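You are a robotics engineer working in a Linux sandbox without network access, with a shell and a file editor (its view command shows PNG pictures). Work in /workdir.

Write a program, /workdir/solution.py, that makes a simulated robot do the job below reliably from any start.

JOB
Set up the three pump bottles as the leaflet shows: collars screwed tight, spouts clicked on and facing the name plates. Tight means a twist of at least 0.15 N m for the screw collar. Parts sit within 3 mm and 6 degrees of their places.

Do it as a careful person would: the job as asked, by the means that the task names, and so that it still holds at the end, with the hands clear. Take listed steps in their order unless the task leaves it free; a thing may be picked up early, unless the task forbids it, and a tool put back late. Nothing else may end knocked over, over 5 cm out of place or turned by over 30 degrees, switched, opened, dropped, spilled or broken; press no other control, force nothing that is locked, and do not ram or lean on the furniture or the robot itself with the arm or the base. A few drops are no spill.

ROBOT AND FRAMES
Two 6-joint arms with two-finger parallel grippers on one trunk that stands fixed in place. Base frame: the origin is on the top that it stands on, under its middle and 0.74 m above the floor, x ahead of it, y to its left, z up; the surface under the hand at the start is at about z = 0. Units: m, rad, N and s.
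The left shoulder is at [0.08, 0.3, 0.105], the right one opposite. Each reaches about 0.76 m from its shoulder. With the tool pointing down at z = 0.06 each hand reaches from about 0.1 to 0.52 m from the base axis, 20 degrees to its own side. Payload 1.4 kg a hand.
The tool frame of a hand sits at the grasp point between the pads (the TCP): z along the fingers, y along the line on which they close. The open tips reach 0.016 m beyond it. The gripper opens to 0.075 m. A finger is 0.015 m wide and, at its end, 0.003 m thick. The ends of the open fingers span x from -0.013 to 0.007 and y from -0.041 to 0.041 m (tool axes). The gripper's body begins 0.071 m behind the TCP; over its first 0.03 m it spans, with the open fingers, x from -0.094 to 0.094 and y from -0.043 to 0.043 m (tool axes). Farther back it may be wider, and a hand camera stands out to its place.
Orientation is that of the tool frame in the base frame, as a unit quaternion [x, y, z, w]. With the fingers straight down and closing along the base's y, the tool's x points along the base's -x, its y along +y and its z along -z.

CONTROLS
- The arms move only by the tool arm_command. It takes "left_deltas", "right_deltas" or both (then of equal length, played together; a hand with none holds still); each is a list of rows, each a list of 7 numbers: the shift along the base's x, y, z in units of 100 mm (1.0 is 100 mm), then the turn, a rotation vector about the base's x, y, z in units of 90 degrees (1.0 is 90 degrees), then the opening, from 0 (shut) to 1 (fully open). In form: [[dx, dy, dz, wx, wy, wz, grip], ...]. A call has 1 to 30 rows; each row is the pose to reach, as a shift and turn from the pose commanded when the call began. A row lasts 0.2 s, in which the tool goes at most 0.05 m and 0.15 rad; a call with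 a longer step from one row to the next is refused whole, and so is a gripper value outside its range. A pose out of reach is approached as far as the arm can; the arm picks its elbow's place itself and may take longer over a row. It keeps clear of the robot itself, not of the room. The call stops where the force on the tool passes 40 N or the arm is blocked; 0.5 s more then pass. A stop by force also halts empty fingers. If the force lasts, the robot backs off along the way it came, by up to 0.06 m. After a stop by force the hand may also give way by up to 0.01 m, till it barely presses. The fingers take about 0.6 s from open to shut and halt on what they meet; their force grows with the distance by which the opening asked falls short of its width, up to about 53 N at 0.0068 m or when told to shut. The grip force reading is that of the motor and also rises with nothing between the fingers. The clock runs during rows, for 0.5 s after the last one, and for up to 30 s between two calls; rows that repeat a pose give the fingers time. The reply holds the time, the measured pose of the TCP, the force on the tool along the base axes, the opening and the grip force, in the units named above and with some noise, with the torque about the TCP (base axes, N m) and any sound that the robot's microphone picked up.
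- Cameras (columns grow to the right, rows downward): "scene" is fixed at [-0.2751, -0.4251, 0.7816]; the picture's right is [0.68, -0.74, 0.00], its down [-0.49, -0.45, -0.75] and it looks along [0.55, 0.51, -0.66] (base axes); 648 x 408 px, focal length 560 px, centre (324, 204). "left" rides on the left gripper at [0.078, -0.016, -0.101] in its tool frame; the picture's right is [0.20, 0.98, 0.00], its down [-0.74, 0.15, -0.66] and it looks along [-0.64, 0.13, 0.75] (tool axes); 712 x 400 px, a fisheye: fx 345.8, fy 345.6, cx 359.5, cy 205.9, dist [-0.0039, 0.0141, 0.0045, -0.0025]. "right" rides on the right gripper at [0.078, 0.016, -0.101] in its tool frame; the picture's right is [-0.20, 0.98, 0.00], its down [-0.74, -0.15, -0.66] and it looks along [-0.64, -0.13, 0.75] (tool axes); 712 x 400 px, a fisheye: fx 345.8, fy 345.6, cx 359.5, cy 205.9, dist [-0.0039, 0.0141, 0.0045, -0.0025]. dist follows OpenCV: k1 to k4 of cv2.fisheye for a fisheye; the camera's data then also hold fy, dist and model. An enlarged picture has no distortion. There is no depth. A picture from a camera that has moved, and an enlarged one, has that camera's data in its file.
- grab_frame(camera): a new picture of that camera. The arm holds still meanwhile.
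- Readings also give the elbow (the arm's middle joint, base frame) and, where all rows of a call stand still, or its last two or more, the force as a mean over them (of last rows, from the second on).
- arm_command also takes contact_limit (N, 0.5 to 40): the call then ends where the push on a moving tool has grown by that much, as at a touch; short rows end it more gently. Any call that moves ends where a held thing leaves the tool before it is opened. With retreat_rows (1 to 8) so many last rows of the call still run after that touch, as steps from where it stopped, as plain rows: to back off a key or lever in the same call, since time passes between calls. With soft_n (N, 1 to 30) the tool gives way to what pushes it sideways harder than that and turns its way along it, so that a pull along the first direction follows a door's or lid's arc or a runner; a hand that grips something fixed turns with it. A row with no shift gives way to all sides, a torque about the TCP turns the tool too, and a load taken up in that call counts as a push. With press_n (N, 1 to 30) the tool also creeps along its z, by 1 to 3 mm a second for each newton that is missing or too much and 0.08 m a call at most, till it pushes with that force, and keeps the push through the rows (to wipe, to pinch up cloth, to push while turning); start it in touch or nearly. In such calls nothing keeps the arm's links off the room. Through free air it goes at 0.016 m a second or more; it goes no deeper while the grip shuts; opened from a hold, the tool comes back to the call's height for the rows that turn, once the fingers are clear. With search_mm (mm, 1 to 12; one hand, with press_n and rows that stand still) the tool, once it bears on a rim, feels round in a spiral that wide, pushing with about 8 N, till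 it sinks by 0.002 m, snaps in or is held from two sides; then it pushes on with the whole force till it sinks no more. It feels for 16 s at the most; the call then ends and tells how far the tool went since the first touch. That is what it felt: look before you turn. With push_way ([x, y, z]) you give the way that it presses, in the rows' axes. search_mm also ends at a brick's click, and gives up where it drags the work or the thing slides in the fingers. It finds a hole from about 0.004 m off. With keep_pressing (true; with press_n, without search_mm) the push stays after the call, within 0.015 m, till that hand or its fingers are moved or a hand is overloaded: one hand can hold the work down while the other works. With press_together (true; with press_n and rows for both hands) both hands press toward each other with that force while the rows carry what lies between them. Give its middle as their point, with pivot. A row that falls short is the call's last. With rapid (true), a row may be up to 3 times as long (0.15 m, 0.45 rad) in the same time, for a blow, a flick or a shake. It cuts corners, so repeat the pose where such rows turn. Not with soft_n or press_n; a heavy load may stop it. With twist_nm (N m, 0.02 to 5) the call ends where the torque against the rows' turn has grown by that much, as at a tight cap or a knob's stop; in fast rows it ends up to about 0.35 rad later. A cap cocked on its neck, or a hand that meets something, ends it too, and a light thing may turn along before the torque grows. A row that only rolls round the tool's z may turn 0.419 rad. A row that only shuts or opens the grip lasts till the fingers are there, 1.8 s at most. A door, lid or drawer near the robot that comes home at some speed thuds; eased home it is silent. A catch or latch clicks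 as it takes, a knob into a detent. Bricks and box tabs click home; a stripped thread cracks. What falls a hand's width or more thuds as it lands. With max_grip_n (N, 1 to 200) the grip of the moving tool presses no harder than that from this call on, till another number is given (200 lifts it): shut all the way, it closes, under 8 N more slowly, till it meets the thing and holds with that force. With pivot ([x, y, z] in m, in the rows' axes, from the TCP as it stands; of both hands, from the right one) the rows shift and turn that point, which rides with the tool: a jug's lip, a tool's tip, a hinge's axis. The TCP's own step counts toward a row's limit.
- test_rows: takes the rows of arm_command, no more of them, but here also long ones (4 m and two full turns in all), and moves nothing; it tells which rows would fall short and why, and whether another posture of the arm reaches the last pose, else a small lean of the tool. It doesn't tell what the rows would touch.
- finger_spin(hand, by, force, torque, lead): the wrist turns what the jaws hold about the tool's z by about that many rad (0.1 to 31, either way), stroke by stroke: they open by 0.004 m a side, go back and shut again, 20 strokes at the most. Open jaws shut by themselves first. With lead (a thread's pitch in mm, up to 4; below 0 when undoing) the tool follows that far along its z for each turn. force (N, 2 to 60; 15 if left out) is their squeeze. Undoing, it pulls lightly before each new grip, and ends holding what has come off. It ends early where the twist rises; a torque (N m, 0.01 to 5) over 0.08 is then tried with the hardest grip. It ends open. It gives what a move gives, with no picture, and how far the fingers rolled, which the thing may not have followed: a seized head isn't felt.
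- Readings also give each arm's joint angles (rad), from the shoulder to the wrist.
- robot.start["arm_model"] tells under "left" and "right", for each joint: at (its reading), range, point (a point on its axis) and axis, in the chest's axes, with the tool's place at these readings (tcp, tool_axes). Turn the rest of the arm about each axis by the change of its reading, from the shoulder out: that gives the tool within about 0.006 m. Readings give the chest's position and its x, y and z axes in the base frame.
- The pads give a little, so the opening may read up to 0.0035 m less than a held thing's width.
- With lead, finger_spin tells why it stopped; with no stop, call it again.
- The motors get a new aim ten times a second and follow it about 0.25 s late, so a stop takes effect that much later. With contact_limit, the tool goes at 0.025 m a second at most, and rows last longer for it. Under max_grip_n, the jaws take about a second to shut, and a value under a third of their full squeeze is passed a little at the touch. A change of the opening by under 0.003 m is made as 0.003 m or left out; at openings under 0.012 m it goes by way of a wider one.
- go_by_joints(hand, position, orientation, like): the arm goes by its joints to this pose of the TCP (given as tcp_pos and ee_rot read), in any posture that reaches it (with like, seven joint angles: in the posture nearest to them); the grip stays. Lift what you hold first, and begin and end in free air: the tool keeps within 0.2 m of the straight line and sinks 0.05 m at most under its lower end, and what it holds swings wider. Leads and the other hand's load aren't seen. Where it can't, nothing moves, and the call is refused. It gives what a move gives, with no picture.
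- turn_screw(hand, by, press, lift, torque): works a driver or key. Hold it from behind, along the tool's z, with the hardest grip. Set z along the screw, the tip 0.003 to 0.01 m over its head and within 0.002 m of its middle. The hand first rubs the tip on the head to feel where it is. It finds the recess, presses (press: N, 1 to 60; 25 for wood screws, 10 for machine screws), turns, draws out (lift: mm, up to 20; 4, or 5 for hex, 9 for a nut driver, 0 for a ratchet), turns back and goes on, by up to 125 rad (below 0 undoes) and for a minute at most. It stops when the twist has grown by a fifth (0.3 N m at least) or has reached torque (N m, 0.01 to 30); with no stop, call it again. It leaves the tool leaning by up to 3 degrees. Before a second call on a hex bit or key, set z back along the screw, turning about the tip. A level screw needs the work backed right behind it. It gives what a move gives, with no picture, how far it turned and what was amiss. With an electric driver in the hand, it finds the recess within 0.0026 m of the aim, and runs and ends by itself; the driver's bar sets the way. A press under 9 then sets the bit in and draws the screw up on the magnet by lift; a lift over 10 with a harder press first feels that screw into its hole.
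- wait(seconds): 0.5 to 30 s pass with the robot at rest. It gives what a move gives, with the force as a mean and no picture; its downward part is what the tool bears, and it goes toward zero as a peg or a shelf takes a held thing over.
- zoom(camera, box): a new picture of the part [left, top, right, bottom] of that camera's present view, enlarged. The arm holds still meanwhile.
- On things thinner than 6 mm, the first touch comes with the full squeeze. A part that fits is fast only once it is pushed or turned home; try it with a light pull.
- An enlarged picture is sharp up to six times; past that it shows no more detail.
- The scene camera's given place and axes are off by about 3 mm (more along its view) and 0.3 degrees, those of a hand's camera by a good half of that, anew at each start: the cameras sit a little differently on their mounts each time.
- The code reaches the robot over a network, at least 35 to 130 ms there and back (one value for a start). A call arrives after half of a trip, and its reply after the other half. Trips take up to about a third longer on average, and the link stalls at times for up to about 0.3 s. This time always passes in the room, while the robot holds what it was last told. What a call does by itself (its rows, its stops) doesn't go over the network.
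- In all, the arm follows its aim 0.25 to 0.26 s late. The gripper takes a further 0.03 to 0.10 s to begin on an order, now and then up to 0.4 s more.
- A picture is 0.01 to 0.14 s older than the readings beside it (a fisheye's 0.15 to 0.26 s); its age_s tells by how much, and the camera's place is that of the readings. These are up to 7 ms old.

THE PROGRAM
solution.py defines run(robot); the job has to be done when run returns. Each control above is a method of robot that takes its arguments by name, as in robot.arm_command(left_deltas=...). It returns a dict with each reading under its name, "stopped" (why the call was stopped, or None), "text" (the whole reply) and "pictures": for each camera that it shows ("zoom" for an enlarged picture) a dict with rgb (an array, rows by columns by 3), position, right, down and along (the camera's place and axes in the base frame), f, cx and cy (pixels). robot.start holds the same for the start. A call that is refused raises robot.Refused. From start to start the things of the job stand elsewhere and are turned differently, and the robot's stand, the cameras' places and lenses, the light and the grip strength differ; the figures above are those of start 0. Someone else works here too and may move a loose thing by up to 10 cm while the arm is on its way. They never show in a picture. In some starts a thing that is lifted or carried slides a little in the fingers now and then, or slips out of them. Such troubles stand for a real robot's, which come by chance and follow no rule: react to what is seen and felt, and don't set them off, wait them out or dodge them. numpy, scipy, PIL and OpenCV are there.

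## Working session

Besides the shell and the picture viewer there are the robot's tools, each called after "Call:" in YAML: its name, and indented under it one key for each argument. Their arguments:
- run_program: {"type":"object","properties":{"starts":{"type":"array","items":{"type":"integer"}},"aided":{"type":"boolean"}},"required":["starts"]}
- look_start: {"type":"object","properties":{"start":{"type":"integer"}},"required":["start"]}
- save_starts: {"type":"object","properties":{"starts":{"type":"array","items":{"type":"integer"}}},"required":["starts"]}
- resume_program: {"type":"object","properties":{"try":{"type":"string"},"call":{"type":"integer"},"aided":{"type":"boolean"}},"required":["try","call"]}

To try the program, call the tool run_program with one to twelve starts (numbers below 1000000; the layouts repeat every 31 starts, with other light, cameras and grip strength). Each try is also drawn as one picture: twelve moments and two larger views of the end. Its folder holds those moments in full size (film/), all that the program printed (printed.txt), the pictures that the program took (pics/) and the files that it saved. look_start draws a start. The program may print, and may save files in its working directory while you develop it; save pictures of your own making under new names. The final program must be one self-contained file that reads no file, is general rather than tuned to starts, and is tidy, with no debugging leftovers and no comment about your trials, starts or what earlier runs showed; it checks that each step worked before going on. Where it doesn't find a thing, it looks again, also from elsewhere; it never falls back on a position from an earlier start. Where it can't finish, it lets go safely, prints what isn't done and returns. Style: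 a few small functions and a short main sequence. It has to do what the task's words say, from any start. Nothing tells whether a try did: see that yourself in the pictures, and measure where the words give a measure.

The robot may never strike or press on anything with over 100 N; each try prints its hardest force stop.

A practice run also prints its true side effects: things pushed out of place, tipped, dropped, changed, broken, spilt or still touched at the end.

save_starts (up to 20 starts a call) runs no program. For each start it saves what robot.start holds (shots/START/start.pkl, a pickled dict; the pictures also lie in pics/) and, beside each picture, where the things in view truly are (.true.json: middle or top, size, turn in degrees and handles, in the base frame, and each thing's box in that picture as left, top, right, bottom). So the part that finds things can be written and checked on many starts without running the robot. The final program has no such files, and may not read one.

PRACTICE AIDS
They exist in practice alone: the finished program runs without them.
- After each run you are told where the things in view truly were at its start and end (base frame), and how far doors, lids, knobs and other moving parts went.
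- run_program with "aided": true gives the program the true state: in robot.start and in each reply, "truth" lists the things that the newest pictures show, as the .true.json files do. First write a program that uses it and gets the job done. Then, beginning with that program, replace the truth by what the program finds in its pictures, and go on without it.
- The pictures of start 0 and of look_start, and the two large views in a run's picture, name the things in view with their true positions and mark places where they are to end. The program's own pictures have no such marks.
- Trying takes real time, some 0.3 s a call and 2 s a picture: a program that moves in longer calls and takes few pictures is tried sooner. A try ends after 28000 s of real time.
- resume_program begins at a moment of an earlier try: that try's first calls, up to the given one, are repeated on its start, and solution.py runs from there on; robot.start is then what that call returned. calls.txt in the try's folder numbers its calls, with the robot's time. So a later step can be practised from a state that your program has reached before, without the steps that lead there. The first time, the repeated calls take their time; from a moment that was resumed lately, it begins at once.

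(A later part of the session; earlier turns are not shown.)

Call:
run_program:
  starts: [201,202,203,204,205,206,207,208,210,211,212,213]

```text
start 201: the program ran to its end; ended at 1379 s after 713 calls; force stops 0; side effects: none; picture: runs/061_start201/film.png
truly, at the start (base frame, m): blue square bottle middle [0.131, -0.096, 0.052], turned -133.0 degrees; white pump middle [0.413, 0.323, 0.072], turned 87.0 degrees; blue name plate middle [0.356, 0.248, 0.024], turned -87.0 degrees; cream square bottle middle [0.437, -0.141, 0.052], turned 66.0 degrees; white pump middle [0.352, 0.32, 0.072], turned 93.0 degrees; cream name plate middle [0.294, 0.245, 0.024], turned -87.0 degrees; red square bottle middle [0.316, -0.106, 0.052], turned 131.0 degrees; white pump middle [0.291, 0.317, 0.072], turned 96.0 degrees; red name plate middle [0.418, 0.252, 0.024], turned -87.0 degrees; screw collar middle [0.214, 0.352, 0.008], turned -40.0 degrees; pump spout middle [0.443, 0.035, 0.011], turned -154.0 degrees; screw collar middle [0.446, 0.166, 0.008], turned 155.0 degrees; pump spout middle [0.252, 0.053, 0.011], turned -168.0 degrees; screw collar middle [0.439, 0.103, 0.008], turned 27.0 degrees; pump spout middle [0.133, 0.107, 0.011], turned 117.0 degrees; drying rack middle [0.354, 0.278, 0.049], turned 93.0 degrees
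truly, at the end (base frame, m): blue square bottle middle [0.354, 0.135, 0.06], turned -92.0 degrees; white pump middle [0.354, -0.015, 0.086], turned 33.0 degrees; blue name plate middle [0.304, 0.134, 0.038], turned -90.0 degrees; cream square bottle middle [0.354, 0.06, 0.06], turned 178.0 degrees; white pump middle [0.354, 0.06, 0.086], turned 23.0 degrees; cream name plate middle [0.303, 0.059, 0.038], turned -90.0 degrees; red square bottle middle [0.354, -0.015, 0.06], turned 88.0 degrees; white pump middle [0.354, 0.134, 0.086], turned 78.0 degrees; red name plate middle [0.303, -0.015, 0.038], turned -89.0 degrees; screw collar middle [0.354, -0.015, 0.109], turned -105.0 degrees; pump spout middle [0.34, -0.015, 0.149], turned -90.0 degrees; screw collar middle [0.354, 0.135, 0.109], turned 175.0 degrees; pump spout middle [0.34, 0.06, 0.149], turned -90.0 degrees; screw collar middle [0.354, 0.06, 0.109], turned 31.0 degrees; pump spout middle [0.339, 0.135, 0.149], turned -91.0 degrees; large hair roller middle [0.235, 0.545, 0.031], turned 90.0 degrees
Trouble: the name plate leans
The three pump bottles are set up.

start 202: the program ran to its end; ended at 1428 s after 726 calls; force stops 0; side effects: none; picture: runs/061_start202/film.png
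truly, at the start (base frame, m): blue square bottle middle [0.2, -0.208, 0.052], turned -135.0 degrees; white pump middle [0.458, 0.34, 0.072], turned 90.0 degrees; blue name plate middle [0.396, 0.268, 0.024], turned -90.0 degrees; cream square bottle middle [0.321, -0.11, 0.052], turned -103.0 degrees; white pump middle [0.396, 0.34, 0.072], turned 90.0 degrees; cream name plate middle [0.334, 0.268, 0.024], turned -90.0 degrees; red square bottle middle [0.464, -0.018, 0.052], turned 98.0 degrees; white pump middle [0.334, 0.34, 0.072], turned 90.0 degrees; red name plate middle [0.458, 0.268, 0.024], turned -90.0 degrees; screw collar middle [0.169, 0.047, 0.008], turned 41.0 degrees; pump spout middle [0.148, 0.142, 0.011], turned -140.0 degrees; screw collar middle [0.431, 0.114, 0.008], turned -160.0 degrees; pump spout middle [0.241, -0.041, 0.011], turned -54.0 degrees; screw collar middle [0.249, 0.163, 0.008], turned -116.0 degrees; pump spout middle [0.494, 0.143, 0.011], turned -12.0 degrees; drying rack middle [0.396, 0.297, 0.049], turned 90.0 degrees
truly, at the end (base frame, m): blue square bottle middle [0.354, 0.135, 0.06], turned 178.0 degrees; white pump middle [0.354, -0.015, 0.086], turned 25.0 degrees; blue name plate middle [0.303, 0.134, 0.038], turned -90.0 degrees; cream square bottle middle [0.354, 0.06, 0.06], turned -2.0 degrees; white pump middle [0.354, 0.06, 0.086], turned 34.0 degrees; cream name plate middle [0.304, 0.061, 0.038], turned -91.0 degrees; red square bottle middle [0.354, -0.015, 0.06], turned 178.0 degrees; white pump middle [0.354, 0.135, 0.086], turned 37.0 degrees; red name plate middle [0.303, -0.016, 0.038], turned -90.0 degrees; screw collar middle [0.354, 0.06, 0.109], turned 26.0 degrees; pump spout middle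 [0.339, -0.015, 0.149], turned -93.0 degrees; screw collar middle [0.354, -0.015, 0.109], turned -52.0 degrees; pump spout middle [0.34, 0.134, 0.149], turned -89.0 degrees; screw collar middle [0.354, 0.135, 0.109], turned -128.0 degrees; pump spout middle [0.339, 0.06, 0.149], turned -89.0 degrees; large hair roller middle [0.235, 0.545, 0.031], turned 90.0 degrees
Trouble: the spout is not where it was
Trouble: the name plate leans
The three pump bottles are set up.

start 203: the program ran to its end; ended at 1780 s after 908 calls; force stops 0; side effects: none; picture: runs/061_start203/film.png
truly, at the start (base frame, m): blue square bottle middle [0.106, 0.005, 0.052], turned 126.0 degrees; white pump middle [0.476, 0.315, 0.072], turned 79.0 degrees; blue name plate middle [0.401, 0.256, 0.024], turned -101.0 degrees; cream square bottle middle [0.338, -0.207, 0.052], turned -147.0 degrees; white pump middle [0.413, 0.326, 0.072], turned 145.0 degrees; cream name plate middle [0.339, 0.268, 0.024], turned -101.0 degrees; red square bottle middle [0.468, -0.048, 0.052], turned 59.0 degrees; white pump middle [0.354, 0.338, 0.072], turned 79.0 degrees; red name plate middle [0.462, 0.244, 0.024], turned -101.0 degrees; screw collar middle [0.124, 0.139, 0.008], turned -87.0 degrees; pump spout middle [0.474, 0.078, 0.011], turned 53.0 degrees; screw collar middle [0.158, 0.235, 0.008], turned 1.0 degrees; pump spout middle [0.494, -0.138, 0.011], turned -10.0 degrees; screw collar middle [0.174, -0.117, 0.008], turned -154.0 degrees; pump spout middle [0.324, -0.111, 0.011], turned -176.0 degrees; drying rack middle [0.407, 0.285, 0.049], turned 79.0 degrees
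truly, at the end (base frame, m): blue square bottle middle [0.354, 0.135, 0.06], turned 178.0 degrees; white pump middle [0.354, -0.015, 0.086], turned 48.0 degrees; blue name plate middle [0.302, 0.135, 0.038], turned -90.0 degrees; cream square bottle middle [0.354, 0.06, 0.06], turned -92.0 degrees; white pump middle [0.354, 0.059, 0.086], turned 134.0 degrees; cream name plate middle [0.303, 0.061, 0.038], turned -92.0 degrees; red square bottle middle [0.354, -0.015, 0.06], turned 88.0 degrees; white pump middle [0.354, 0.134, 0.086], turned 57.0 degrees; red name plate middle [0.302, -0.015, 0.038], turned -90.0 degrees; screw collar middle [0.354, 0.135, 0.109], turned -96.0 degrees; pump spout middle [0.34, 0.135, 0.149], turned -90.0 degrees; screw collar middle [0.354, -0.015, 0.109], turned 173.0 degrees; pump spout middle [0.34, 0.059, 0.149], turned -89.0 degrees; screw collar middle [0.354, 0.06, 0.109], turned -97.0 degrees; pump spout middle [0.339, -0.015, 0.149], turned -92.0 degrees; large hair roller middle [0.235, 0.545, 0.031], turned 90.0 degrees
Trouble: the name plate leans
Trouble: the name plate does not go in
Trouble: the name plate leans
Trouble: the name plate leans
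Trouble: the name plate leans
The three pump bottles are set up.

start 204: the program ran to its end; ended at 1344 s after 684 calls; force stops 0; side effects: none; picture: runs/061_start204/film.png
truly, at the start (base frame, m): blue square bottle middle [0.274, -0.288, 0.052], turned -75.0 degrees; white pump middle [0.484, 0.235, 0.072], turned 89.0 degrees; blue name plate middle [0.42, 0.164, 0.024], turned -91.0 degrees; cream square bottle middle [0.412, -0.278, 0.052], turned -74.0 degrees; white pump middle [0.422, 0.236, 0.072], turned 89.0 degrees; cream name plate middle [0.358, 0.165, 0.024], turned -91.0 degrees; red square bottle middle [0.451, -0.065, 0.052], turned 108.0 degrees; white pump middle [0.36, 0.237, 0.072], turned 89.0 degrees; red name plate middle [0.482, 0.163, 0.024], turned -91.0 degrees; screw collar middle [0.163, 0.231, 0.008], turned -170.0 degrees; pump spout middle [0.158, 0.126, 0.011], turned -96.0 degrees; screw collar middle [0.155, 0.067, 0.008], turned 53.0 degrees; pump spout middle [0.242, -0.134, 0.011], turned -72.0 degrees; screw collar middle [0.199, -0.196, 0.008], turned 174.0 degrees; pump spout middle [0.228, -0.012, 0.011], turned 144.0 degrees; medium hair roller middle [0.363, 0.311, 0.031], turned 90.0 degrees
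truly, at the end (base frame, m): blue square bottle middle [0.354, 0.035, 0.06], turned -2.0 degrees; white pump middle [0.354, -0.115, 0.086], turned 57.0 degrees; blue name plate middle [0.303, 0.036, 0.038], turned -91.0 degrees; cream square bottle middle [0.354, -0.04, 0.06], turned -92.0 degrees; white pump middle [0.354, -0.04, 0.086], turned 42.0 degrees; cream name plate middle [0.303, -0.039, 0.038], turned -91.0 degrees; red square bottle middle [0.354, -0.115, 0.06], turned 178.0 degrees; white pump middle [0.354, 0.034, 0.086], turned 100.0 degrees; red name plate middle [0.303, -0.114, 0.038], turned -90.0 degrees; screw collar middle [0.354, -0.04, 0.109], turned 126.0 degrees; pump spout middle [0.34, 0.034, 0.149], turned -91.0 degrees; screw collar middle [0.354, 0.035, 0.109], turned 68.0 degrees; pump spout middle [0.339, -0.115, 0.149], turned -90.0 degrees; screw collar middle [0.354, -0.115, 0.109], turned -136.0 degrees; pump spout middle [0.339, -0.04, 0.149], turned -91.0 degrees; toy duck middle [0.21, -0.52, 0.021], turned -60.0 degrees
The three pump bottles are set up.

start 205: the program ran to its end; ended at 1614 s after 846 calls; force stops 0; side effects: none; picture: runs/061_start205/film.png
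truly, at the start (base frame, m): blue square bottle middle [0.449, 0.073, 0.052], turned 110.0 degrees; white pump middle [0.47, 0.25, 0.072], turned 93.0 degrees; blue name plate middle [0.412, 0.175, 0.024], turned -87.0 degrees; cream square bottle middle [0.13, -0.194, 0.052], turned -159.0 degrees; white pump middle [0.407, 0.245, 0.072], turned 104.0 degrees; cream name plate middle [0.35, 0.171, 0.024], turned -87.0 degrees; red square bottle middle [0.435, -0.046, 0.052], turned -102.0 degrees; white pump middle [0.346, 0.243, 0.072], turned 93.0 degrees; red name plate middle [0.474, 0.178, 0.024], turned -87.0 degrees; screw collar middle [0.245, 0.045, 0.008], turned -178.0 degrees; pump spout middle [0.181, 0.068, 0.011], turned -21.0 degrees; screw collar middle [0.189, -0.036, 0.008], turned -53.0 degrees; pump spout middle [0.272, -0.275, 0.011], turned 90.0 degrees; screw collar middle [0.035, 0.106, 0.008], turned -141.0 degrees; pump spout middle [0.494, -0.272, 0.011], turned -72.0 degrees; medium hair roller middle [0.363, 0.311, 0.031], turned 90.0 degrees
truly, at the end (base frame, m): blue square bottle middle [0.354, 0.035, 0.06], turned 88.0 degrees; white pump middle [0.354, -0.115, 0.086], turned 32.0 degrees; blue name plate middle [0.303, 0.035, 0.038], turned -92.0 degrees; cream square bottle middle [0.355, -0.04, 0.06], turned -180.0 degrees; white pump middle [0.356, -0.039, 0.086], turned 52.0 degrees; cream name plate middle [0.303, -0.04, 0.038], turned -91.0 degrees; red square bottle middle [0.354, -0.115, 0.06], turned -2.0 degrees; white pump middle [0.354, 0.036, 0.086], turned 76.0 degrees; red name plate middle [0.303, -0.114, 0.038], turned -90.0 degrees; screw collar middle [0.355, -0.04, 0.109], turned 147.0 degrees;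 pump spout middle [0.34, -0.115, 0.149], turned -90.0 degrees; screw collar middle [0.354, -0.115, 0.109], turned -64.0 degrees; pump spout middle [0.34, 0.035, 0.149], turned -89.0 degrees; screw collar middle [0.354, 0.035, 0.109], turned -176.0 degrees; pump spout middle [0.341, -0.04, 0.149], turned -89.0 degrees; toy duck middle [0.21, -0.52, 0.021], turned -60.0 degrees
Trouble: no hold on the pump
Trouble: the name plate leans
The three pump bottles are set up.

start 206: the program ran to its end; ended at 1192 s after 564 calls; force stops 0; side effects: none; picture: runs/061_start206/film.png
truly, at the start (base frame, m): blue square bottle middle [0.446, -0.139, 0.052], turned -50.0 degrees; white pump middle [0.449, 0.231, 0.072], turned 103.0 degrees; blue name plate middle [0.405, 0.147, 0.024], turned -77.0 degrees; cream square bottle middle [0.442, -0.032, 0.052], turned -33.0 degrees; white pump middle [0.389, 0.217, 0.072], turned 103.0 degrees; cream name plate middle [0.345, 0.133, 0.024], turned -77.0 degrees; red square bottle middle [0.15, -0.177, 0.052], turned 76.0 degrees; white pump middle [0.328, 0.203, 0.072], turned 103.0 degrees; red name plate middle [0.466, 0.161, 0.024], turned -77.0 degrees; screw collar middle [0.231, -0.007, 0.008], turned -93.0 degrees; pump spout middle [0.154, 0.166, 0.011], turned 155.0 degrees; screw collar middle [0.14, 0.062, 0.008], turned -137.0 degrees; pump spout middle [0.2, -0.088, 0.011], turned -73.0 degrees; screw collar middle [0.242, 0.086, 0.008], turned 62.0 degrees; pump spout middle [0.354, -0.231, 0.011], turned 78.0 degrees; medium hair roller middle [0.363, 0.311, 0.031], turned 90.0 degrees
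truly, at the end (base frame, m): blue square bottle middle [0.354, 0.035, 0.06], turned -2.0 degrees; white pump middle [0.354, -0.115, 0.086], turned 93.0 degrees; blue name plate middle [0.406, 0.147, 0.024], turned -77.0 degrees; cream square bottle middle [0.354, -0.04, 0.06], turned -2.0 degrees; white pump middle [0.354, -0.039, 0.086], turned 112.0 degrees; cream name plate middle [0.346, 0.133, 0.024], turned -77.0 degrees; red square bottle middle [0.354, -0.115, 0.06], turned 88.0 degrees; white pump middle [0.354, 0.036, 0.086], turned 101.0 degrees; red name plate middle [0.466, 0.161, 0.024], turned -77.0 degrees; screw collar middle [0.354, -0.115, 0.109], turned -89.0 degrees; pump spout middle [0.144, 0.222, 0.011], turned 163.0 degrees; screw collar middle [0.354, 0.035, 0.109], turned -113.0 degrees; pump spout middle [0.339, -0.115, 0.149], turned -91.0 degrees; screw collar middle [0.354, -0.04, 0.109], turned 46.0 degrees; pump spout middle [0.354, -0.231, 0.011], turned 78.0 degrees; toy duck middle [0.21, -0.52, 0.021], turned -60.0 degrees
Trouble: the spout is not where it was
Trouble: too near to the robot itself
Trouble: too near to the robot itself
Trouble: too near to the robot itself
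Trouble: too near to the robot itself
Trouble: too near to the robot itself
Trouble: too near to the robot itself
Trouble: too near to the robot itself
Giving up: too near to the robot itself
Not done: spout (blue), spout (cream), name plate (blue), name plate (cream), name plate (red), turning the spout (blue), turning the spout (cream)

start 207: the program ran to its end; ended at 1405 s after 727 calls; force stops 0; side effects: none; picture: runs/061_start207/film.png
truly, at the start (base frame, m): blue square bottle middle [0.382, -0.255, 0.052], turned -2.0 degrees; white pump middle [0.459, 0.242, 0.072], turned 97.0 degrees; blue name plate middle [0.423, 0.155, 0.024], turned -72.0 degrees; cream square bottle middle [0.243, -0.323, 0.052], turned -108.0 degrees; white pump middle [0.401, 0.224, 0.072], turned 108.0 degrees; cream name plate middle [0.364, 0.136, 0.024], turned -72.0 degrees; red square bottle middle [0.202, -0.177, 0.052], turned -64.0 degrees; white pump middle [0.343, 0.204, 0.072], turned 108.0 degrees; red name plate middle [0.482, 0.175, 0.024], turned -72.0 degrees; screw collar middle [0.226, 0.167, 0.008], turned -18.0 degrees; pump spout middle [0.244, -0.097, 0.011], turned -19.0 degrees; screw collar middle [0.034, 0.132, 0.008], turned 133.0 degrees; pump spout middle [0.231, 0.014, 0.011], turned -40.0 degrees; screw collar middle [0.45, -0.066, 0.008], turned -95.0 degrees; pump spout middle [0.475, -0.263, 0.011], turned -58.0 degrees; medium hair roller middle [0.363, 0.311, 0.031], turned 90.0 degrees
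truly, at the end (base frame, m): blue square bottle middle [0.354, 0.035, 0.06], turned -2.0 degrees; white pump middle [0.355, -0.115, 0.086], turned 34.0 degrees; blue name plate middle [0.304, 0.035, 0.038], turned -90.0 degrees; cream square bottle middle [0.354, -0.04, 0.06], turned -2.0 degrees; white pump middle [0.354, -0.04, 0.086], turned 105.0 degrees; cream name plate middle [0.303, -0.04, 0.038], turned -91.0 degrees; red square bottle middle [0.354, -0.115, 0.06], turned -92.0 degrees; white pump middle [0.353, 0.034, 0.086], turned 86.0 degrees; red name plate middle [0.303, -0.115, 0.038], turned -90.0 degrees; screw collar middle [0.354, -0.04, 0.109], turned -57.0 degrees; pump spout middle [0.34, -0.115, 0.149], turned -90.0 degrees; screw collar middle [0.354, 0.035, 0.109], turned -175.0 degrees; pump spout middle [0.339, -0.041, 0.149], turned -89.0 degrees; screw collar middle [0.354, -0.115, 0.109], turned -121.0 degrees; pump spout middle [0.339, 0.034, 0.149], turned -89.0 degrees; large hair roller middle [0.235, 0.445, 0.031], turned 90.0 degrees
Trouble: the name plate does not go in
The three pump bottles are set up.

start 208: the program ran to its end; ended at 1787 s after 944 calls; force stops 0; side effects: none; picture: runs/061_start208/film.png
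truly, at the start (base frame, m): blue square bottle middle [0.238, -0.243, 0.052], turned -81.0 degrees; white pump middle [0.378, 0.208, 0.072], turned 86.0 degrees; blue name plate middle [0.311, 0.141, 0.024], turned -94.0 degrees; cream square bottle middle [0.482, -0.131, 0.052], turned -83.0 degrees; white pump middle [0.317, 0.213, 0.072], turned 86.0 degrees; cream name plate middle [0.249, 0.146, 0.024], turned -94.0 degrees; red square bottle middle [0.318, -0.308, 0.052], turned -45.0 degrees; white pump middle [0.255, 0.218, 0.072], turned 86.0 degrees; red name plate middle [0.373, 0.137, 0.024], turned -94.0 degrees; screw collar middle [0.502, 0.254, 0.008], turned 75.0 degrees; pump spout middle [0.13, 0.119, 0.011], turned -86.0 degrees; screw collar middle [0.234, 0.007, 0.008], turned 51.0 degrees; pump spout middle [0.481, -0.029, 0.011], turned 61.0 degrees; screw collar middle [0.468, 0.049, 0.008], turned -100.0 degrees; pump spout middle [0.102, -0.164, 0.011], turned -168.0 degrees; small hair roller middle [0.299, 0.311, 0.031], turned 90.0 degrees
truly, at the end (base frame, m): blue square bottle middle [0.354, 0.035, 0.06], turned 178.0 degrees; white pump middle [0.354, -0.115, 0.086], turned 87.0 degrees; blue name plate middle [0.303, 0.034, 0.038], turned -91.0 degrees; cream square bottle middle [0.354, -0.04, 0.06], turned -2.0 degrees; white pump middle [0.354, -0.04, 0.086], turned 38.0 degrees; cream name plate middle [0.303, -0.04, 0.038], turned -89.0 degrees; red square bottle middle [0.354, -0.115, 0.06], turned -2.0 degrees; white pump middle [0.354, 0.034, 0.086], turned 52.0 degrees; red name plate middle [0.302, -0.115, 0.038], turned -90.0 degrees; screw collar middle [0.354, -0.04, 0.109], turned -16.0 degrees; pump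 spout middle [0.339, -0.115, 0.149], turned -90.0 degrees; screw collar middle [0.354, 0.035, 0.109], turned 59.0 degrees; pump spout middle [0.34, -0.04, 0.149], turned -91.0 degrees; screw collar middle [0.354, -0.115, 0.109], turned -140.0 degrees; pump spout middle [0.34, 0.033, 0.149], turned -87.0 degrees; toy duck middle [0.21, -0.52, 0.021], turned -60.0 degrees
Trouble: stopped in row 9 (right hand): the held thing left the tool; the commanded pose is now the measured one
The three pump bottles are set up.

start 210: the program ran to its end; ended at 1483 s after 750 calls; force stops 0; side effects: none; picture: runs/061_start210/film.png
truly, at the start (base frame, m): blue square bottle middle [0.274, -0.248, 0.052], turned -99.0 degrees; white pump middle [0.446, 0.221, 0.072], turned 96.0 degrees; blue name plate middle [0.391, 0.143, 0.024], turned -84.0 degrees; cream square bottle middle [0.438, -0.209, 0.052], turned 171.0 degrees; white pump middle [0.384, 0.214, 0.072], turned 96.0 degrees; cream name plate middle [0.329, 0.136, 0.024], turned -84.0 degrees; red square bottle middle [0.448, -0.32, 0.052], turned -97.0 degrees; white pump middle [0.322, 0.208, 0.072], turned 96.0 degrees; red name plate middle [0.453, 0.149, 0.024], turned -84.0 degrees; screw collar middle [0.163, 0.176, 0.008], turned -26.0 degrees; pump spout middle [0.241, 0.172, 0.011], turned 101.0 degrees; screw collar middle [0.201, -0.115, 0.008], turned 157.0 degrees; pump spout middle [0.467, 0.013, 0.011], turned -123.0 degrees; screw collar middle [0.236, 0.058, 0.008], turned 26.0 degrees; pump spout middle [0.139, -0.113, 0.011], turned 148.0 degrees; medium hair roller middle [0.363, 0.311, 0.031], turned 90.0 degrees
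truly, at the end (base frame, m): blue square bottle middle [0.354, 0.035, 0.06], turned -92.0 degrees; white pump middle [0.354, -0.115, 0.086], turned 64.0 degrees; blue name plate middle [0.303, 0.034, 0.038], turned -91.0 degrees; cream square bottle middle [0.354, -0.04, 0.06], turned -91.0 degrees; white pump middle [0.354, -0.041, 0.086], turned 44.0 degrees; cream name plate middle [0.303, -0.039, 0.038], turned -89.0 degrees; red square bottle middle [0.354, -0.115, 0.06], turned -2.0 degrees; white pump middle [0.354, 0.034, 0.086], turned 87.0 degrees; red name plate middle [0.303, -0.116, 0.038], turned -90.0 degrees; screw collar middle [0.354, 0.035, 0.109], turned -53.0 degrees; pump spout middle [0.339, -0.115, 0.149], turned -91.0 degrees; screw collar middle [0.354, -0.115, 0.109], turned 150.0 degrees; pump spout middle [0.34, -0.041, 0.149], turned -89.0 degrees; screw collar middle [0.354, -0.04, 0.109], turned -10.0 degrees; pump spout middle [0.34, 0.034, 0.149], turned -89.0 degrees; large hair roller middle [0.235, 0.445, 0.031], turned 90.0 degrees
The three pump bottles are set up.

start 211: the program ran to its end; ended at 1405 s after 700 calls; force stops 0; side effects: none; picture: runs/061_start211/film.png
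truly, at the start (base frame, m): blue square bottle middle [0.423, -0.294, 0.052], turned -103.0 degrees; white pump middle [0.431, -0.131, 0.072], turned 76.0 degrees; blue name plate middle [0.353, -0.186, 0.024], turned -104.0 degrees; cream square bottle middle [0.409, -0.561, 0.052], turned -21.0 degrees; white pump middle [0.371, -0.116, 0.072], turned 76.0 degrees; cream name plate middle [0.293, -0.171, 0.024], turned -104.0 degrees; red square bottle middle [0.012, -0.567, 0.052], turned -167.0 degrees; white pump middle [0.31, -0.101, 0.072], turned 76.0 degrees; red name plate middle [0.413, -0.201, 0.024], turned -104.0 degrees; pump spout middle [0.227, -0.61, 0.011], turned -99.0 degrees; screw collar middle [0.201, -0.418, 0.008], turned -108.0 degrees; pump spout middle [0.316, -0.571, 0.011], turned 7.0 degrees; screw collar middle [0.196, -0.298, 0.008], turned 77.0 degrees; pump spout middle [0.348, -0.638, 0.011], turned 87.0 degrees; roller heater middle [0.285, 0.28, 0.045], turned -90.0 degrees; leaflet middle [0.584, 0.28, 0.133], turned -90.0 degrees
truly, at the end (base frame, m): blue square bottle middle [0.304, -0.315, 0.06], turned -92.0 degrees; white pump middle [0.304, -0.466, 0.086], turned 22.0 degrees; blue name plate middle [0.353, -0.185, 0.024], turned -104.0 degrees; cream square bottle middle [0.304, -0.39, 0.06], turned -92.0 degrees; white pump middle [0.304, -0.39, 0.086], turned 72.0 degrees; cream name plate middle [0.293, -0.17, 0.024], turned -104.0 degrees; red square bottle middle [0.304, -0.465, 0.06], turned -92.0 degrees; white pump middle [0.304, -0.314, 0.086], turned 74.0 degrees; red name plate middle [0.216, -0.47, 0.002], turned -73.0 degrees; screw collar middle [0.304, -0.39, 0.109], turned 129.0 degrees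; pump spout middle [0.29, -0.39, 0.149], turned -89.0 degrees; screw collar middle [0.304, -0.465, 0.109], turned -151.0 degrees; pump spout middle [0.289, -0.466, 0.149], turned -89.0 degrees; screw collar middle [0.304, -0.315, 0.109], turned 168.0 degrees; pump spout middle [0.29, -0.315, 0.149], turned -89.0 degrees; clear lid middle [0.3, 0.53, 0.049], turned 0.0 degrees
Trouble: the spout is not where it was
Trouble: the name plate does not go in
Trouble: the name plate is not where it was
Trouble: the name plate is not where it was
Trouble: the name plate is out of reach
Trouble: the name plate is out of reach
Trouble: the name plate is out of reach
Trouble: the name plate is out of reach
Trouble: the name plate is out of reach
Giving up: the name plate is out of reach
Not done: name plate (blue), name plate (cream), name plate (red)

start 212: the program ran to its end; ended at 1417 s after 713 calls; force stops 0; side effects: none; picture: runs/061_start212/film.png
truly, at the start (base frame, m): blue square bottle middle [0.164, -0.193, 0.052], turned 41.0 degrees; white pump middle [0.457, 0.238, 0.072], turned 68.0 degrees; blue name plate middle [0.409, 0.157, 0.024], turned -79.0 degrees; cream square bottle middle [0.436, -0.268, 0.052], turned -175.0 degrees; white pump middle [0.396, 0.228, 0.072], turned 101.0 degrees; cream name plate middle [0.348, 0.146, 0.024], turned -79.0 degrees; red square bottle middle [0.244, -0.298, 0.052], turned 83.0 degrees; white pump middle [0.335, 0.216, 0.072], turned 101.0 degrees; red name plate middle [0.47, 0.169, 0.024], turned -79.0 degrees; screw collar middle [0.172, 0.137, 0.008], turned -46.0 degrees; pump spout middle [0.451, -0.145, 0.011], turned 26.0 degrees; screw collar middle [0.222, -0.022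, 0.008], turned -22.0 degrees; pump spout middle [0.089, 0.123, 0.011], turned 58.0 degrees; screw collar middle [0.432, 0.073, 0.008], turned -163.0 degrees; pump spout middle [0.191, 0.052, 0.011], turned 24.0 degrees; medium hair roller middle [0.363, 0.311, 0.031], turned 90.0 degrees
truly, at the end (base frame, m): blue square bottle middle [0.354, 0.035, 0.06], turned -2.0 degrees; white pump middle [0.355, -0.115, 0.086], turned 29.0 degrees; blue name plate middle [0.303, 0.035, 0.038], turned -91.0 degrees; cream square bottle middle [0.354, -0.04, 0.06], turned -92.0 degrees; white pump middle [0.353, -0.04, 0.086], turned 119.0 degrees; cream name plate middle [0.303, -0.039, 0.038], turned -91.0 degrees; red square bottle middle [0.354, -0.115, 0.06], turned 88.0 degrees; white pump middle [0.354, 0.035, 0.086], turned 91.0 degrees; red name plate middle [0.304, -0.114, 0.038], turned -90.0 degrees; screw collar middle [0.354, 0.035, 0.109], turned 78.0 degrees; pump spout middle [0.339, -0.04, 0.149], turned -90.0 degrees; screw collar middle [0.354, -0.115, 0.109], turned -85.0 degrees; pump spout middle [0.34, 0.035, 0.149], turned -90.0 degrees; screw collar middle [0.354, -0.04, 0.109], turned 158.0 degrees; pump spout middle [0.34, -0.115, 0.149], turned -90.0 degrees; small hair roller middle [0.299, 0.445, 0.031], turned 90.0 degrees
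Trouble: the collar is not where it was
The three pump bottles are set up.

start 213: the program ran to its end; ended at 1461 s after 727 calls; force stops 0; side effects: none; picture: runs/061_start213/film.png
truly, at the start (base frame, m): blue square bottle middle [0.224, -0.159, 0.052], turned 41.0 degrees; white pump middle [0.49, 0.337, 0.072], turned 83.0 degrees; blue name plate middle [0.42, 0.273, 0.024], turned -97.0 degrees; cream square bottle middle [0.416, -0.127, 0.052], turned 172.0 degrees; white pump middle [0.429, 0.345, 0.072], turned 83.0 degrees; cream name plate middle [0.358, 0.281, 0.024], turned -97.0 degrees; red square bottle middle [0.131, 0.009, 0.052], turned 119.0 degrees; white pump middle [0.367, 0.353, 0.072], turned 83.0 degrees; red name plate middle [0.481, 0.266, 0.024], turned -97.0 degrees; screw collar middle [0.263, 0.223, 0.008], turned 90.0 degrees; pump spout middle [0.246, 0.328, 0.011], turned 12.0 degrees; screw collar middle [0.47, -0.024, 0.008], turned 44.0 degrees; pump spout middle [0.221, -0.048, 0.011], turned -152.0 degrees; screw collar middle [0.228, 0.074, 0.008], turned -8.0 degrees; pump spout middle [0.126, -0.094, 0.011], turned -156.0 degrees; drying rack middle [0.423, 0.303, 0.049], turned 83.0 degrees
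truly, at the end (base frame, m): blue square bottle middle [0.354, 0.135, 0.06], turned -2.0 degrees; white pump middle [0.354, -0.015, 0.086], turned 44.0 degrees; blue name plate middle [0.303, 0.135, 0.038], turned -91.0 degrees; cream square bottle middle [0.354, 0.06, 0.06], turned -92.0 degrees; white pump middle [0.354, 0.06, 0.086], turned 5.0 degrees; cream name plate middle [0.303, 0.06, 0.038], turned -91.0 degrees; red square bottle middle [0.354, -0.015, 0.06], turned 88.0 degrees; white pump middle [0.354, 0.134, 0.086], turned 66.0 degrees; red name plate middle [0.303, -0.015, 0.038], turned -90.0 degrees; screw collar middle [0.354, 0.135, 0.109], turned 79.0 degrees; pump spout middle [0.34, 0.134, 0.149], turned -89.0 degrees; screw collar middle [0.354, -0.015, 0.109], turned 39.0 degrees; pump spout middle [0.34, 0.06, 0.149], turned -91.0 degrees; screw collar middle [0.354, 0.06, 0.109], turned 1.0 degrees; pump spout middle [0.34, -0.015, 0.149], turned -90.0 degrees; red bath cup middle [0.25, -0.52, 0.017], turned 90.0 degrees
Trouble: the collar is not where it was
The three pump bottles are set up.
```

```bash
cd /workdir; ls runs/061_start206 | head; grep -n -i "body\|short\|refus" runs/061_start206/calls.txt | cut -c1-330 | head -30; tail -32 runs/061_start206/calls.txt | cut -c1-250
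```

```text
calls.txt
film
film.png
pics
printed.txt
solution.py
533 1084.1 s arm_command
534 1086.5 s arm_command
535 1094.8 s arm_command
536 1095.6 s go_by_joints
537 1100.3 s arm_command
538 1103.3 s arm_command
539 1104.4 s arm_command
540 1107.0 s arm_command
541 1115.3 s arm_command
542 1116.1 s go_by_joints
543 1120.8 s arm_command
544 1123.8 s arm_command
545 1124.8 s arm_command
546 1127.2 s arm_command
547 1135.6 s arm_command
548 1136.4 s go_by_joints
549 1141.1 s arm_command
550 1144.2 s arm_command
551 1145.2 s arm_command
552 1147.6 s arm_command
553 1155.9 s arm_command
554 1156.7 s go_by_joints
555 1161.5 s arm_command
556 1164.5 s arm_command
557 1165.5 s arm_command
558 1167.9 s arm_command
559 1176.3 s arm_command
560 1177.1 s go_by_joints
561 1181.8 s arm_command
562 1184.8 s arm_command
563 1191.3 s arm_command
564 1192.1 s go_by_joints
```

```bash
cd /workdir; cat pl.py; cat pm.py; ls runs/061_start211/pics | grep png | tail -130 | tr '\n' ' ' | sed 's/.png//g' | cut -c1-2500
```

```text
"""pl.py RUN height crop calls… : chosen pictures of an unaided run"""
import cv2, numpy as np, sys, glob, os
run, h, crop = sys.argv[1], int(sys.argv[2]), float(sys.argv[3]); d = f'/workdir/runs/{run}'
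pics = [f for f in sorted(glob.glob(d + '/pics/*.png'), key=lambda f: int(os.path.basename(f).split('_')[0])) if not os.path.basename(f).startswith('000')]
calls = [int(l.split()[0]) for l in open(d + '/calls.txt') if l.split()[-1] in ('zoom', 'grab_frame')]
m = dict(zip(calls[::-1], pics[::-1])); ims = []
for n in map(int, sys.argv[4:]):
    n = min(m, key=lambda k: abs(k - n) + 1.5 * ('zoom' not in m[k])); i = cv2.imread(m[n]); a, b = int(i.shape[0] * crop), int(i.shape[1] * crop); i = i[a:i.shape[0] - a, b:i.shape[1] - b]
    i = (255 * (i / 255.) ** .6).astype(np.uint8)
    ims.append(cv2.putText(cv2.resize(i, None, fx=h / i.shape[0], fy=h / i.shape[0], interpolation=cv2.INTER_AREA), str(n), (3, 14), 0, .5, (0, 255, 255), 1))
rows, W = [[]], 1440
for i in ims:
    if sum(x.shape[1] for x in rows[-1]) + i.shape[1] > W: rows.append([])
    rows[-1].append(i)
cv2.imwrite('/tmp/a.png', np.vstack([np.pad(np.hstack(r), ((0, 0), (0, W - sum(x.shape[1] for x in r)), (0, 0))) for r in rows]))
"""pm.py RUN first last [step] : montage of an unaided run's pictures by call number"""
import cv2, numpy as np, sys, glob, os, json
run, a, b = sys.argv[1], int(sys.argv[2]), int(sys.argv[3]); kind = sys.argv[4] if len(sys.argv) > 4 else 'z'; h = int(sys.argv[5]) if len(sys.argv) > 5 else 160
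d = f'/workdir/runs/{run}'
pics = [f for f in sorted(glob.glob(d + '/pics/*.png'), key=lambda f: int(os.path.basename(f).split('_')[0])) if not os.path.basename(f).startswith('000')]
calls = [int(l.split()[0]) for l in open(d + '/calls.txt') if l.split()[-1] in ('zoom', 'grab_frame')]
ims = []
for n, f in list(zip(calls[::-1], pics[::-1]))[::-1]:
    if a <= n <= b:
        i = cv2.imread(f); k = 'w' if 'zoom' not in f else 'z' if i.shape[0] == i.shape[1] else 's'
        if k in kind: ims.append(cv2.putText(cv2.resize(i, None, fx=h / i.shape[0], fy=h / i.shape[0], interpolation=cv2.INTER_AREA), str(n), (3, 14), 0, .5, (0, 255, 255), 1))
rows, W = [[]], 1440
for i in ims:
    if sum(x.shape[1] for x in rows[-1]) + i.shape[1] > W: rows.append([])
    rows[-1].append(i)
cv2.imwrite('/tmp/a.png', np.vstack([np.pad(np.hstack(r), ((0, 0), (0, W - sum(x.shape[1] for x in r)), (0, 0))) for r in rows]))
428_zoom 429_zoom 432_zoom 434_zoom 437_right 439_right 440_zoom 442_right 449_right 453_right 459_right 461_right 468_right 470_right 476_right 478_right 485_right 487_right 500_right 503_right 504_zoom 506_right 510_zoom 512_right 513_zoom 515_zoom 516_zoom 519_zoom 521_zoom 528_right 530_right 531_zoom 534_right 535_zoom 537_right 540_zoom 544_right 545_zoom 547_zoom 550_right 554_left 555_zoom 559_right 560_zoom 562_right 565_right 568_zoom 570_right 571_zoom 573_zoom 574_zoom 577_zoom 579_zoom 581_zoom 589_right 591_right 592_zoom 594_right 595_zoom 599_right 600_zoom 602_scene 603_zoom 605_right 606_zoom 608_right 611_zoom 613_right 614_zoom 616_zoom 619_right 622_right 623_zoom 625_right 626_zoom 628_right 630_right 634_zoom 636_right 637_zoom 639_zoom 640_zoom 642_zoom 644_zoom 651_right 653_right 654_zoom 656_right 657_zoom 659_right 666_right 669_zoom 672_right 673_zoom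 675_zoom 676_zoom 678_zoom 681_zoom 683_zoom 684_zoom 686_zoom 689_zoom 694_right 695_zoom 696_zoom 697_zoom 701_right 702_zoom 704_zoom 705_zoom 707_zoom 710_zoom 712_zoom 713_zoom 718_zoom 721_zoom 723_zoom 724_zoom 726_zoom 728_zoom 731_zoom 733_zoom 736_right 737_zoom 742_right 743_right 745_right 746_zoom 751_right 752_right 
```

```bash
cd /workdir; sed -n 490,536p runs/061_start206/calls.txt | awk '{printf "%s:%s ", $1, substr($4,1,4)}'; echo; sed -n 600,700p runs/061_start211/calls.txt | awk '{printf "%s:%s ", $1, substr($4,1,4)}'; python3 pm.py 061_start211 598 700 zs 150; cp /tmp/a.png /tmp/b.png; python3 pm.py 061_start206 495 564 zsw 200; cat src/e_arm.py | sed -n 1,158p; grep -n "self.body" src/*.py
```

```text
490:arm_ 491:zoom 492:arm_ 493:zoom 494:arm_ 495:arm_ 496:arm_ 497:arm_ 498:arm_ 499:arm_ 500:grab 501:arm_ 502:grab 503:zoom 504:arm_ 505:arm_ 506:arm_ 507:grab 508:zoom 509:arm_ 510:arm_ 511:arm_ 512:grab 513:zoom 514:grab 515:zoom 516:arm_ 517:arm_ 518:grab 519:zoom 520:arm_ 521:arm_ 522:arm_ 523:grab 524:zoom 525:arm_ 526:arm_ 527:arm_ 528:arm_ 529:arm_ 530:go_b 531:arm_ 532:arm_ 533:arm_ 534:arm_ 535:arm_ 536:go_b 
600:arm_ 601:grab 602:zoom 603:arm_ 604:grab 605:arm_ 606:arm_ 607:arm_ 608:arm_ 609:arm_ 610:grab 611:arm_ 612:arm_ 613:zoom 614:arm_ 615:arm_ 616:grab 617:zoom 618:arm_ 619:zoom 620:zoom 621:arm_ 622:zoom 623:arm_ 624:arm_ 625:zoom 626:arm_ 627:zoom 628:zoom 629:arm_ 630:zoom 631:arm_ 632:arm_ 633:zoom 634:arm_ 635:arm_ 636:arm_ 637:arm_ 638:grab 639:zoom 640:zoom 641:zoom 642:arm_ 643:arm_ 644:grab 645:zoom 646:arm_ 647:zoom 648:zoom 649:arm_ 650:zoom 651:arm_ 652:arm_ 653:zoom 654:arm_ 655:zoom 656:zoom 657:arm_ 658:arm_ 659:arm_ 660:arm_ 661:zoom 662:arm_ 663:arm_ 664:zoom 665:arm_ 666:zoom 667:zoom 668:arm_ 669:zoom 670:arm_ 671:zoom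 672:arm_ 673:arm_ 674:zoom 675:arm_ 676:zoom 677:arm_ 678:arm_ 679:grab 680:zoom 681:arm_ 682:arm_ 683:arm_ 684:arm_ 685:grab 686:grab 687:arm_ 688:grab 689:zoom 690:arm_ 691:arm_ 692:arm_ 693:grab 694:grab 695:arm_ 696:arm_ 697:arm_ 698:arm_ 699:arm_ 700:arm_ # ---------------------------------------------------------------- an arm

JOINTS = [0, 1, 3, 4, 5, 6]
FRICTION, SCATTER = np.array([.36, .75, .85, .75, .63, .6]) * DEG, .16 * DEG
STIFFNESS = np.array([80, 80, 80, 10, 10, 10])
# Spread of the joints' offsets, sag and play, of the arm's foot and of the tool's mount.
ARM_ERRORS = np.r_[np.array([1, 1, 1, 4, 1.5, 1.5]) * DEG, np.array([0, .3, .3, .8, 1.2, .5]),
                   np.array([.25, .1, .08, .08, .15, .15]) * DEG, doubt(6, 6, .9, 1.5), doubt(1.5, 1.5, .3, .5)]
OPEN, LEAST_BEND = .075, 29 * DEG
WOBBLE = doubt(.5, .5, .12, .12)


def finger_balls():
    table, balls = np.array(FINGER), []
    for z in 13, 8, 2, -5, -13, -23, -35, -48, -62:
        back, outer, inner = (np.interp(z, table[:, 0], table[:, k]) for k in (1, 2, 3))
        r = max(2.5, (outer - inner) / 2)
        balls += [(x, (outer + inner) / 2, z, r) for x in np.linspace(6.5 - r, back + r, int((6.5 - back) / (r + 2)) + 1)]
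    return np.array(balls + [(-80, 14, -72, 16)]) * MM


def hand_balls(side):
    body = [(x, y, -92, 20) for x in (-76, -46, -16) for y in (-26, 0, 26)] + [(-44, 0, z, 35) for z in (-120, -150)]
    body += [(x, 0, -76, 14) for x in (-76, -58, -40)]
    stalk = [(x, -side * (x + 20) * .16, -126, 13) for x in (0, 20, 40, 60)]
    return np.array(body + stalk + [(82, -16 * side, -112, 21)]) * MM


class Arm:
    """Kinematics with the estimated errors.  q are joint readings; each method takes stacks, too."""

    def __init__(self, belief, start, name):
        self.belief, self.name, self.side = belief, name, 1 if name == 'left' else -1
        model, chest = start['arm_model'][name], np.array(start['chest position'])
        self.zero, self.range, axes, points = (np.array(model[k])[JOINTS] for k in ('at', 'range', 'axis', 'point'))
        self.axes, self.points, self.range[2, 0] = unit(axes), points + chest, LEAST_BEND
        self.screws = np.zeros((6, 4, 4))
        self.screws[:, :3, :3] = np.cross(np.eye(3), self.axes[:, None])
        self.screws[:, :3, 3] = -np.cross(self.axes, self.points)
        self.tool = pose(model['tcp'] + chest, Rotation.from_matrix(np.transpose(model['tool_axes'])).as_rotvec())
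        self.straight = np.r_[0, self.zero[1:3], np.pi - self.zero[1:3].sum(), np.pi / 2, 0]
        self.shifts = self.jacobian(self.zero).T * [1, 1, 1, 0, 0, 0]
        self.errors, self.wobble = belief.add(ARM_ERRORS), belief.add(WOBBLE)
        self.q = self.command = self.zero
        self.held, self.opening, self.adrift, self.refused = None, OPEN, True, np.zeros((0, 6))
        self.fingers = [Thing(belief, 'finger', Shape([finger_edges(s)], []), self) for s in (1, -1)]
        self.read(start)
        self.camera = Frame(belief, self, inv(self.read_pose) @ camera_pose(start['pictures'][name]), doubt(1.5, 1.5, .2, .2))
        foot, shoulder, elbow, wrist, motor, _ = self.points
        bend = elbow + [.06, 0, .06]
        self.limbs = [np.vstack([np.c_[np.linspace(a, b, n), np.full(n, r)] for a, b, n, r in limb]) for limb in (
            [(foot * [1, 1, .5], shoulder, 2, .05)], [(shoulder, elbow, 7, .042)],
            [(elbow, bend, 2, .06), (bend, wrist, 6, .042)], [(wrist, motor, 3, .04)])]
        self.hand, self.finger = hand_balls(self.side), finger_balls()

    def links(self, q):
        angle = (q - self.zero)[..., None, None]
        turns = np.eye(4) + np.sin(angle) * self.screws + (1 - np.cos(angle)) * (self.screws @ self.screws)
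        return list(itertools.accumulate(np.moveaxis(turns, -3, 0), np.matmul))

    def fk(self, q):
        return self.links(q)[-1] @ self.tool

    def jacobian(self, q):
        """Rows: the tool's shift and turn in the base frame.  Columns: joints."""
        links = np.stack(self.links(q), -3)
        axes = (links[..., :3, :3] @ self.axes[..., None])[..., 0]
        lever = (links[..., 5:, :, :] @ self.tool)[..., :3, 3] - apply(links, self.points[:, None])[..., 0, :]
        return np.concatenate([np.cross(axes, lever), axes], -1).swapaxes(-1, -2)

    def ik(self, T):
        """Closed form: the last two axes meet, and the three before them are parallel."""
        links = self.links(self.straight)
        home, sign = links[-1] @ self.tool, np.sign(self.axes[[0, 4, 5], [2, 0, 2]])
        _, shoulder, elbow, wrist, motor, _ = [apply(link, p[None])[0] - self.points[0] for link, p in zip(links, self.points)]
        centre = np.r_[wrist[:2], motor[2]] + self.points[0]
        target = apply(T @ inv(home), centre[None])[..., 0, :] - self.points[0]
        swing = np.arctan2(target[..., 1], target[..., 0])
        R = (at(yaw=-swing) @ T @ inv(home))[..., :3, :3]
        pitch, roll = np.arctan2(R[..., 0, 2], R[..., 2, 2]), np.arctan2(R[..., 1, 0], R[..., 1, 1])
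        shoulder, upper, fore = (v[0] + 1j * v[2] for v in (shoulder, elbow - shoulder, wrist - elbow))
        span = norm(target[..., :2], axis=-1) + 1j * (target[..., 2] + (wrist[2] - motor[2]) * np.exp(-1j * pitch)) - shoulder
        cos = (abs(span) ** 2 + abs(upper) ** 2 - abs(fore) ** 2) / (2 * abs(span) * abs(upper))
        reached = abs(upper) * span / abs(span) * np.exp(1j * np.arccos(cos.clip(-1, 1)))
        first, second = np.angle(upper / reached), np.angle(fore / (span - reached))
        q = np.stack([sign[0] * swing, first, second - first, pitch - second,
                      -sign[1] * np.arcsin(R[..., 1, 2].clip(-1, 1)), sign[2] * roll], -1)
        return self.straight + q

    def levers(self, q):
        """The lever of the hand's weight about each joint."""
        J, T = self.jacobian(q), self.fk(q)
        return J[..., 2, :] + (J[..., 3:, :] * np.cross(T[..., :3, :3] @ [-.04, 0, -.12], [0, 0, 1])[..., None]).sum(-2)

    def friction(self, q):
        """The lag at which each joint breaks free, which grows with its load."""
        loaded = [0, 0, 0, .55, .63, 0] + [0, 3.2, 0, 6, 12, 0] * abs(self.levers(q))
        return (loaded * DEG).clip(FRICTION, [1.5, 2.2, 1, 1.2, 1.5, 1] * FRICTION)

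    def true_links(self, q, lag, X=None):
        X = self.belief.x if X is None else X
        offset, sag, play, base, tool = np.split(X[..., self.errors], 5, -1)
        base = base - offset @ self.shifts
        error = offset + .1 * sag * self.levers(q) + play * np.tanh(lag / FRICTION)
        links = [moved(base) @ link for link in self.links(q + error)]
        return links[:4] + [links[5] @ self.tool @ moved(tool + X[..., self.wobble])]

    def pose(self, X=None):
        return self.true_links(self.q, self.command - self.q, X)[-1]

    def joints_for(self, T, lag=0):
        """The readings at which the tool truly is at T."""
        aim = T
        for _ in range(3):
            q = self.ik(aim).clip(*self.range.T)
            aim = T @ inv(self.true_links(q, lag)[-1]) @ self.fk(q)
        return self.ik(aim)

    def give(self, q, push=0):
        """How far the soft joints give way under their load, and when the tool pushes down that hard."""
        weight = 2 if self.held and self.held.shape is BOTTLE else .4
        return (weight - push) * self.jacobian(q)[..., 2, :] / STIFFNESS

    def lags(self, path):
        """How far the command must run ahead of each posture on the path, against the joints' friction."""
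        frictions = self.friction(path)
        anchor, ways = path[0], [((self.command - self.q - self.give(self.q)) / frictions[0]).clip(-1, 1)]
        for q in path[1:]:
            turning = abs(q - anchor) > .12 * DEG
            ways.append(np.where(turning, np.sign(q - anchor), ways[-1]))
            anchor = np.where(turning, q, anchor)
        return ways * frictions

    def strides(self, path):
        """The length of each piece of the path, as a share of the most that one row may do."""
        T = self.fk(path)
        steps = twist(inv(T[:-1]) @ T[1:])
        return np.maximum(norm(steps[:, :3], axis=1) / .05, norm(steps[:, 3:], axis=1) / .15)

    def margin(self, q):
        return np.minimum(q - self.range[:, 0], self.range[:, 1] - q).min(-1)

    def balls(self, q, width, extra=()):
        """The arm as spheres [x, y, z, radius]."""
        fingers = [(self.finger + [0, width / 2, 0, 0]) * [1, side, 1, 1] for side in (1, -1)]
        groups = zip(self.true_links(q, 0), self.limbs + [np.vstack([self.hand, *fingers, *extra])])
        return np.concatenate([placed(link, balls) for link, balls in groups], -2)

    def read(self, reply):
        self.read_pose = pose(reply[self.name + '_tcp_pos'], Rotation.from_quat(reply[self.name + '_ee_rot']).as_rotvec())
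        q = self.ik(self.read_pose)
        keep = np.exp(-norm(q - self.q) / .6)
        self.belief.fade(self.wobble, keep, WOBBLE * np.sqrt(1 - keep ** 2))
        self.q, self.width = q, reply[self.name + '_grip_width']
        for finger, side in zip(self.fingers, (1, -1)):
            finger.put(self, at(y=side * self.width / 2), [.1 * MM, .6 * MM, .1 * MM, 0, 0, 0])


src/f_world.py:30:        self.body, self.home = POLE + [(at(*arm.points[0, :2]) @ place, size) for arm in self.arms for place, size in FOOT], None
src/f_world.py:58:        solids = self.body + [solid for thing in self.known() if thing not in without for solid in thing.solids()]
src/g_motion.py:139:                np.minimum(to_own, gaps(hand, self.body)).min(-1) - BERTH)
```

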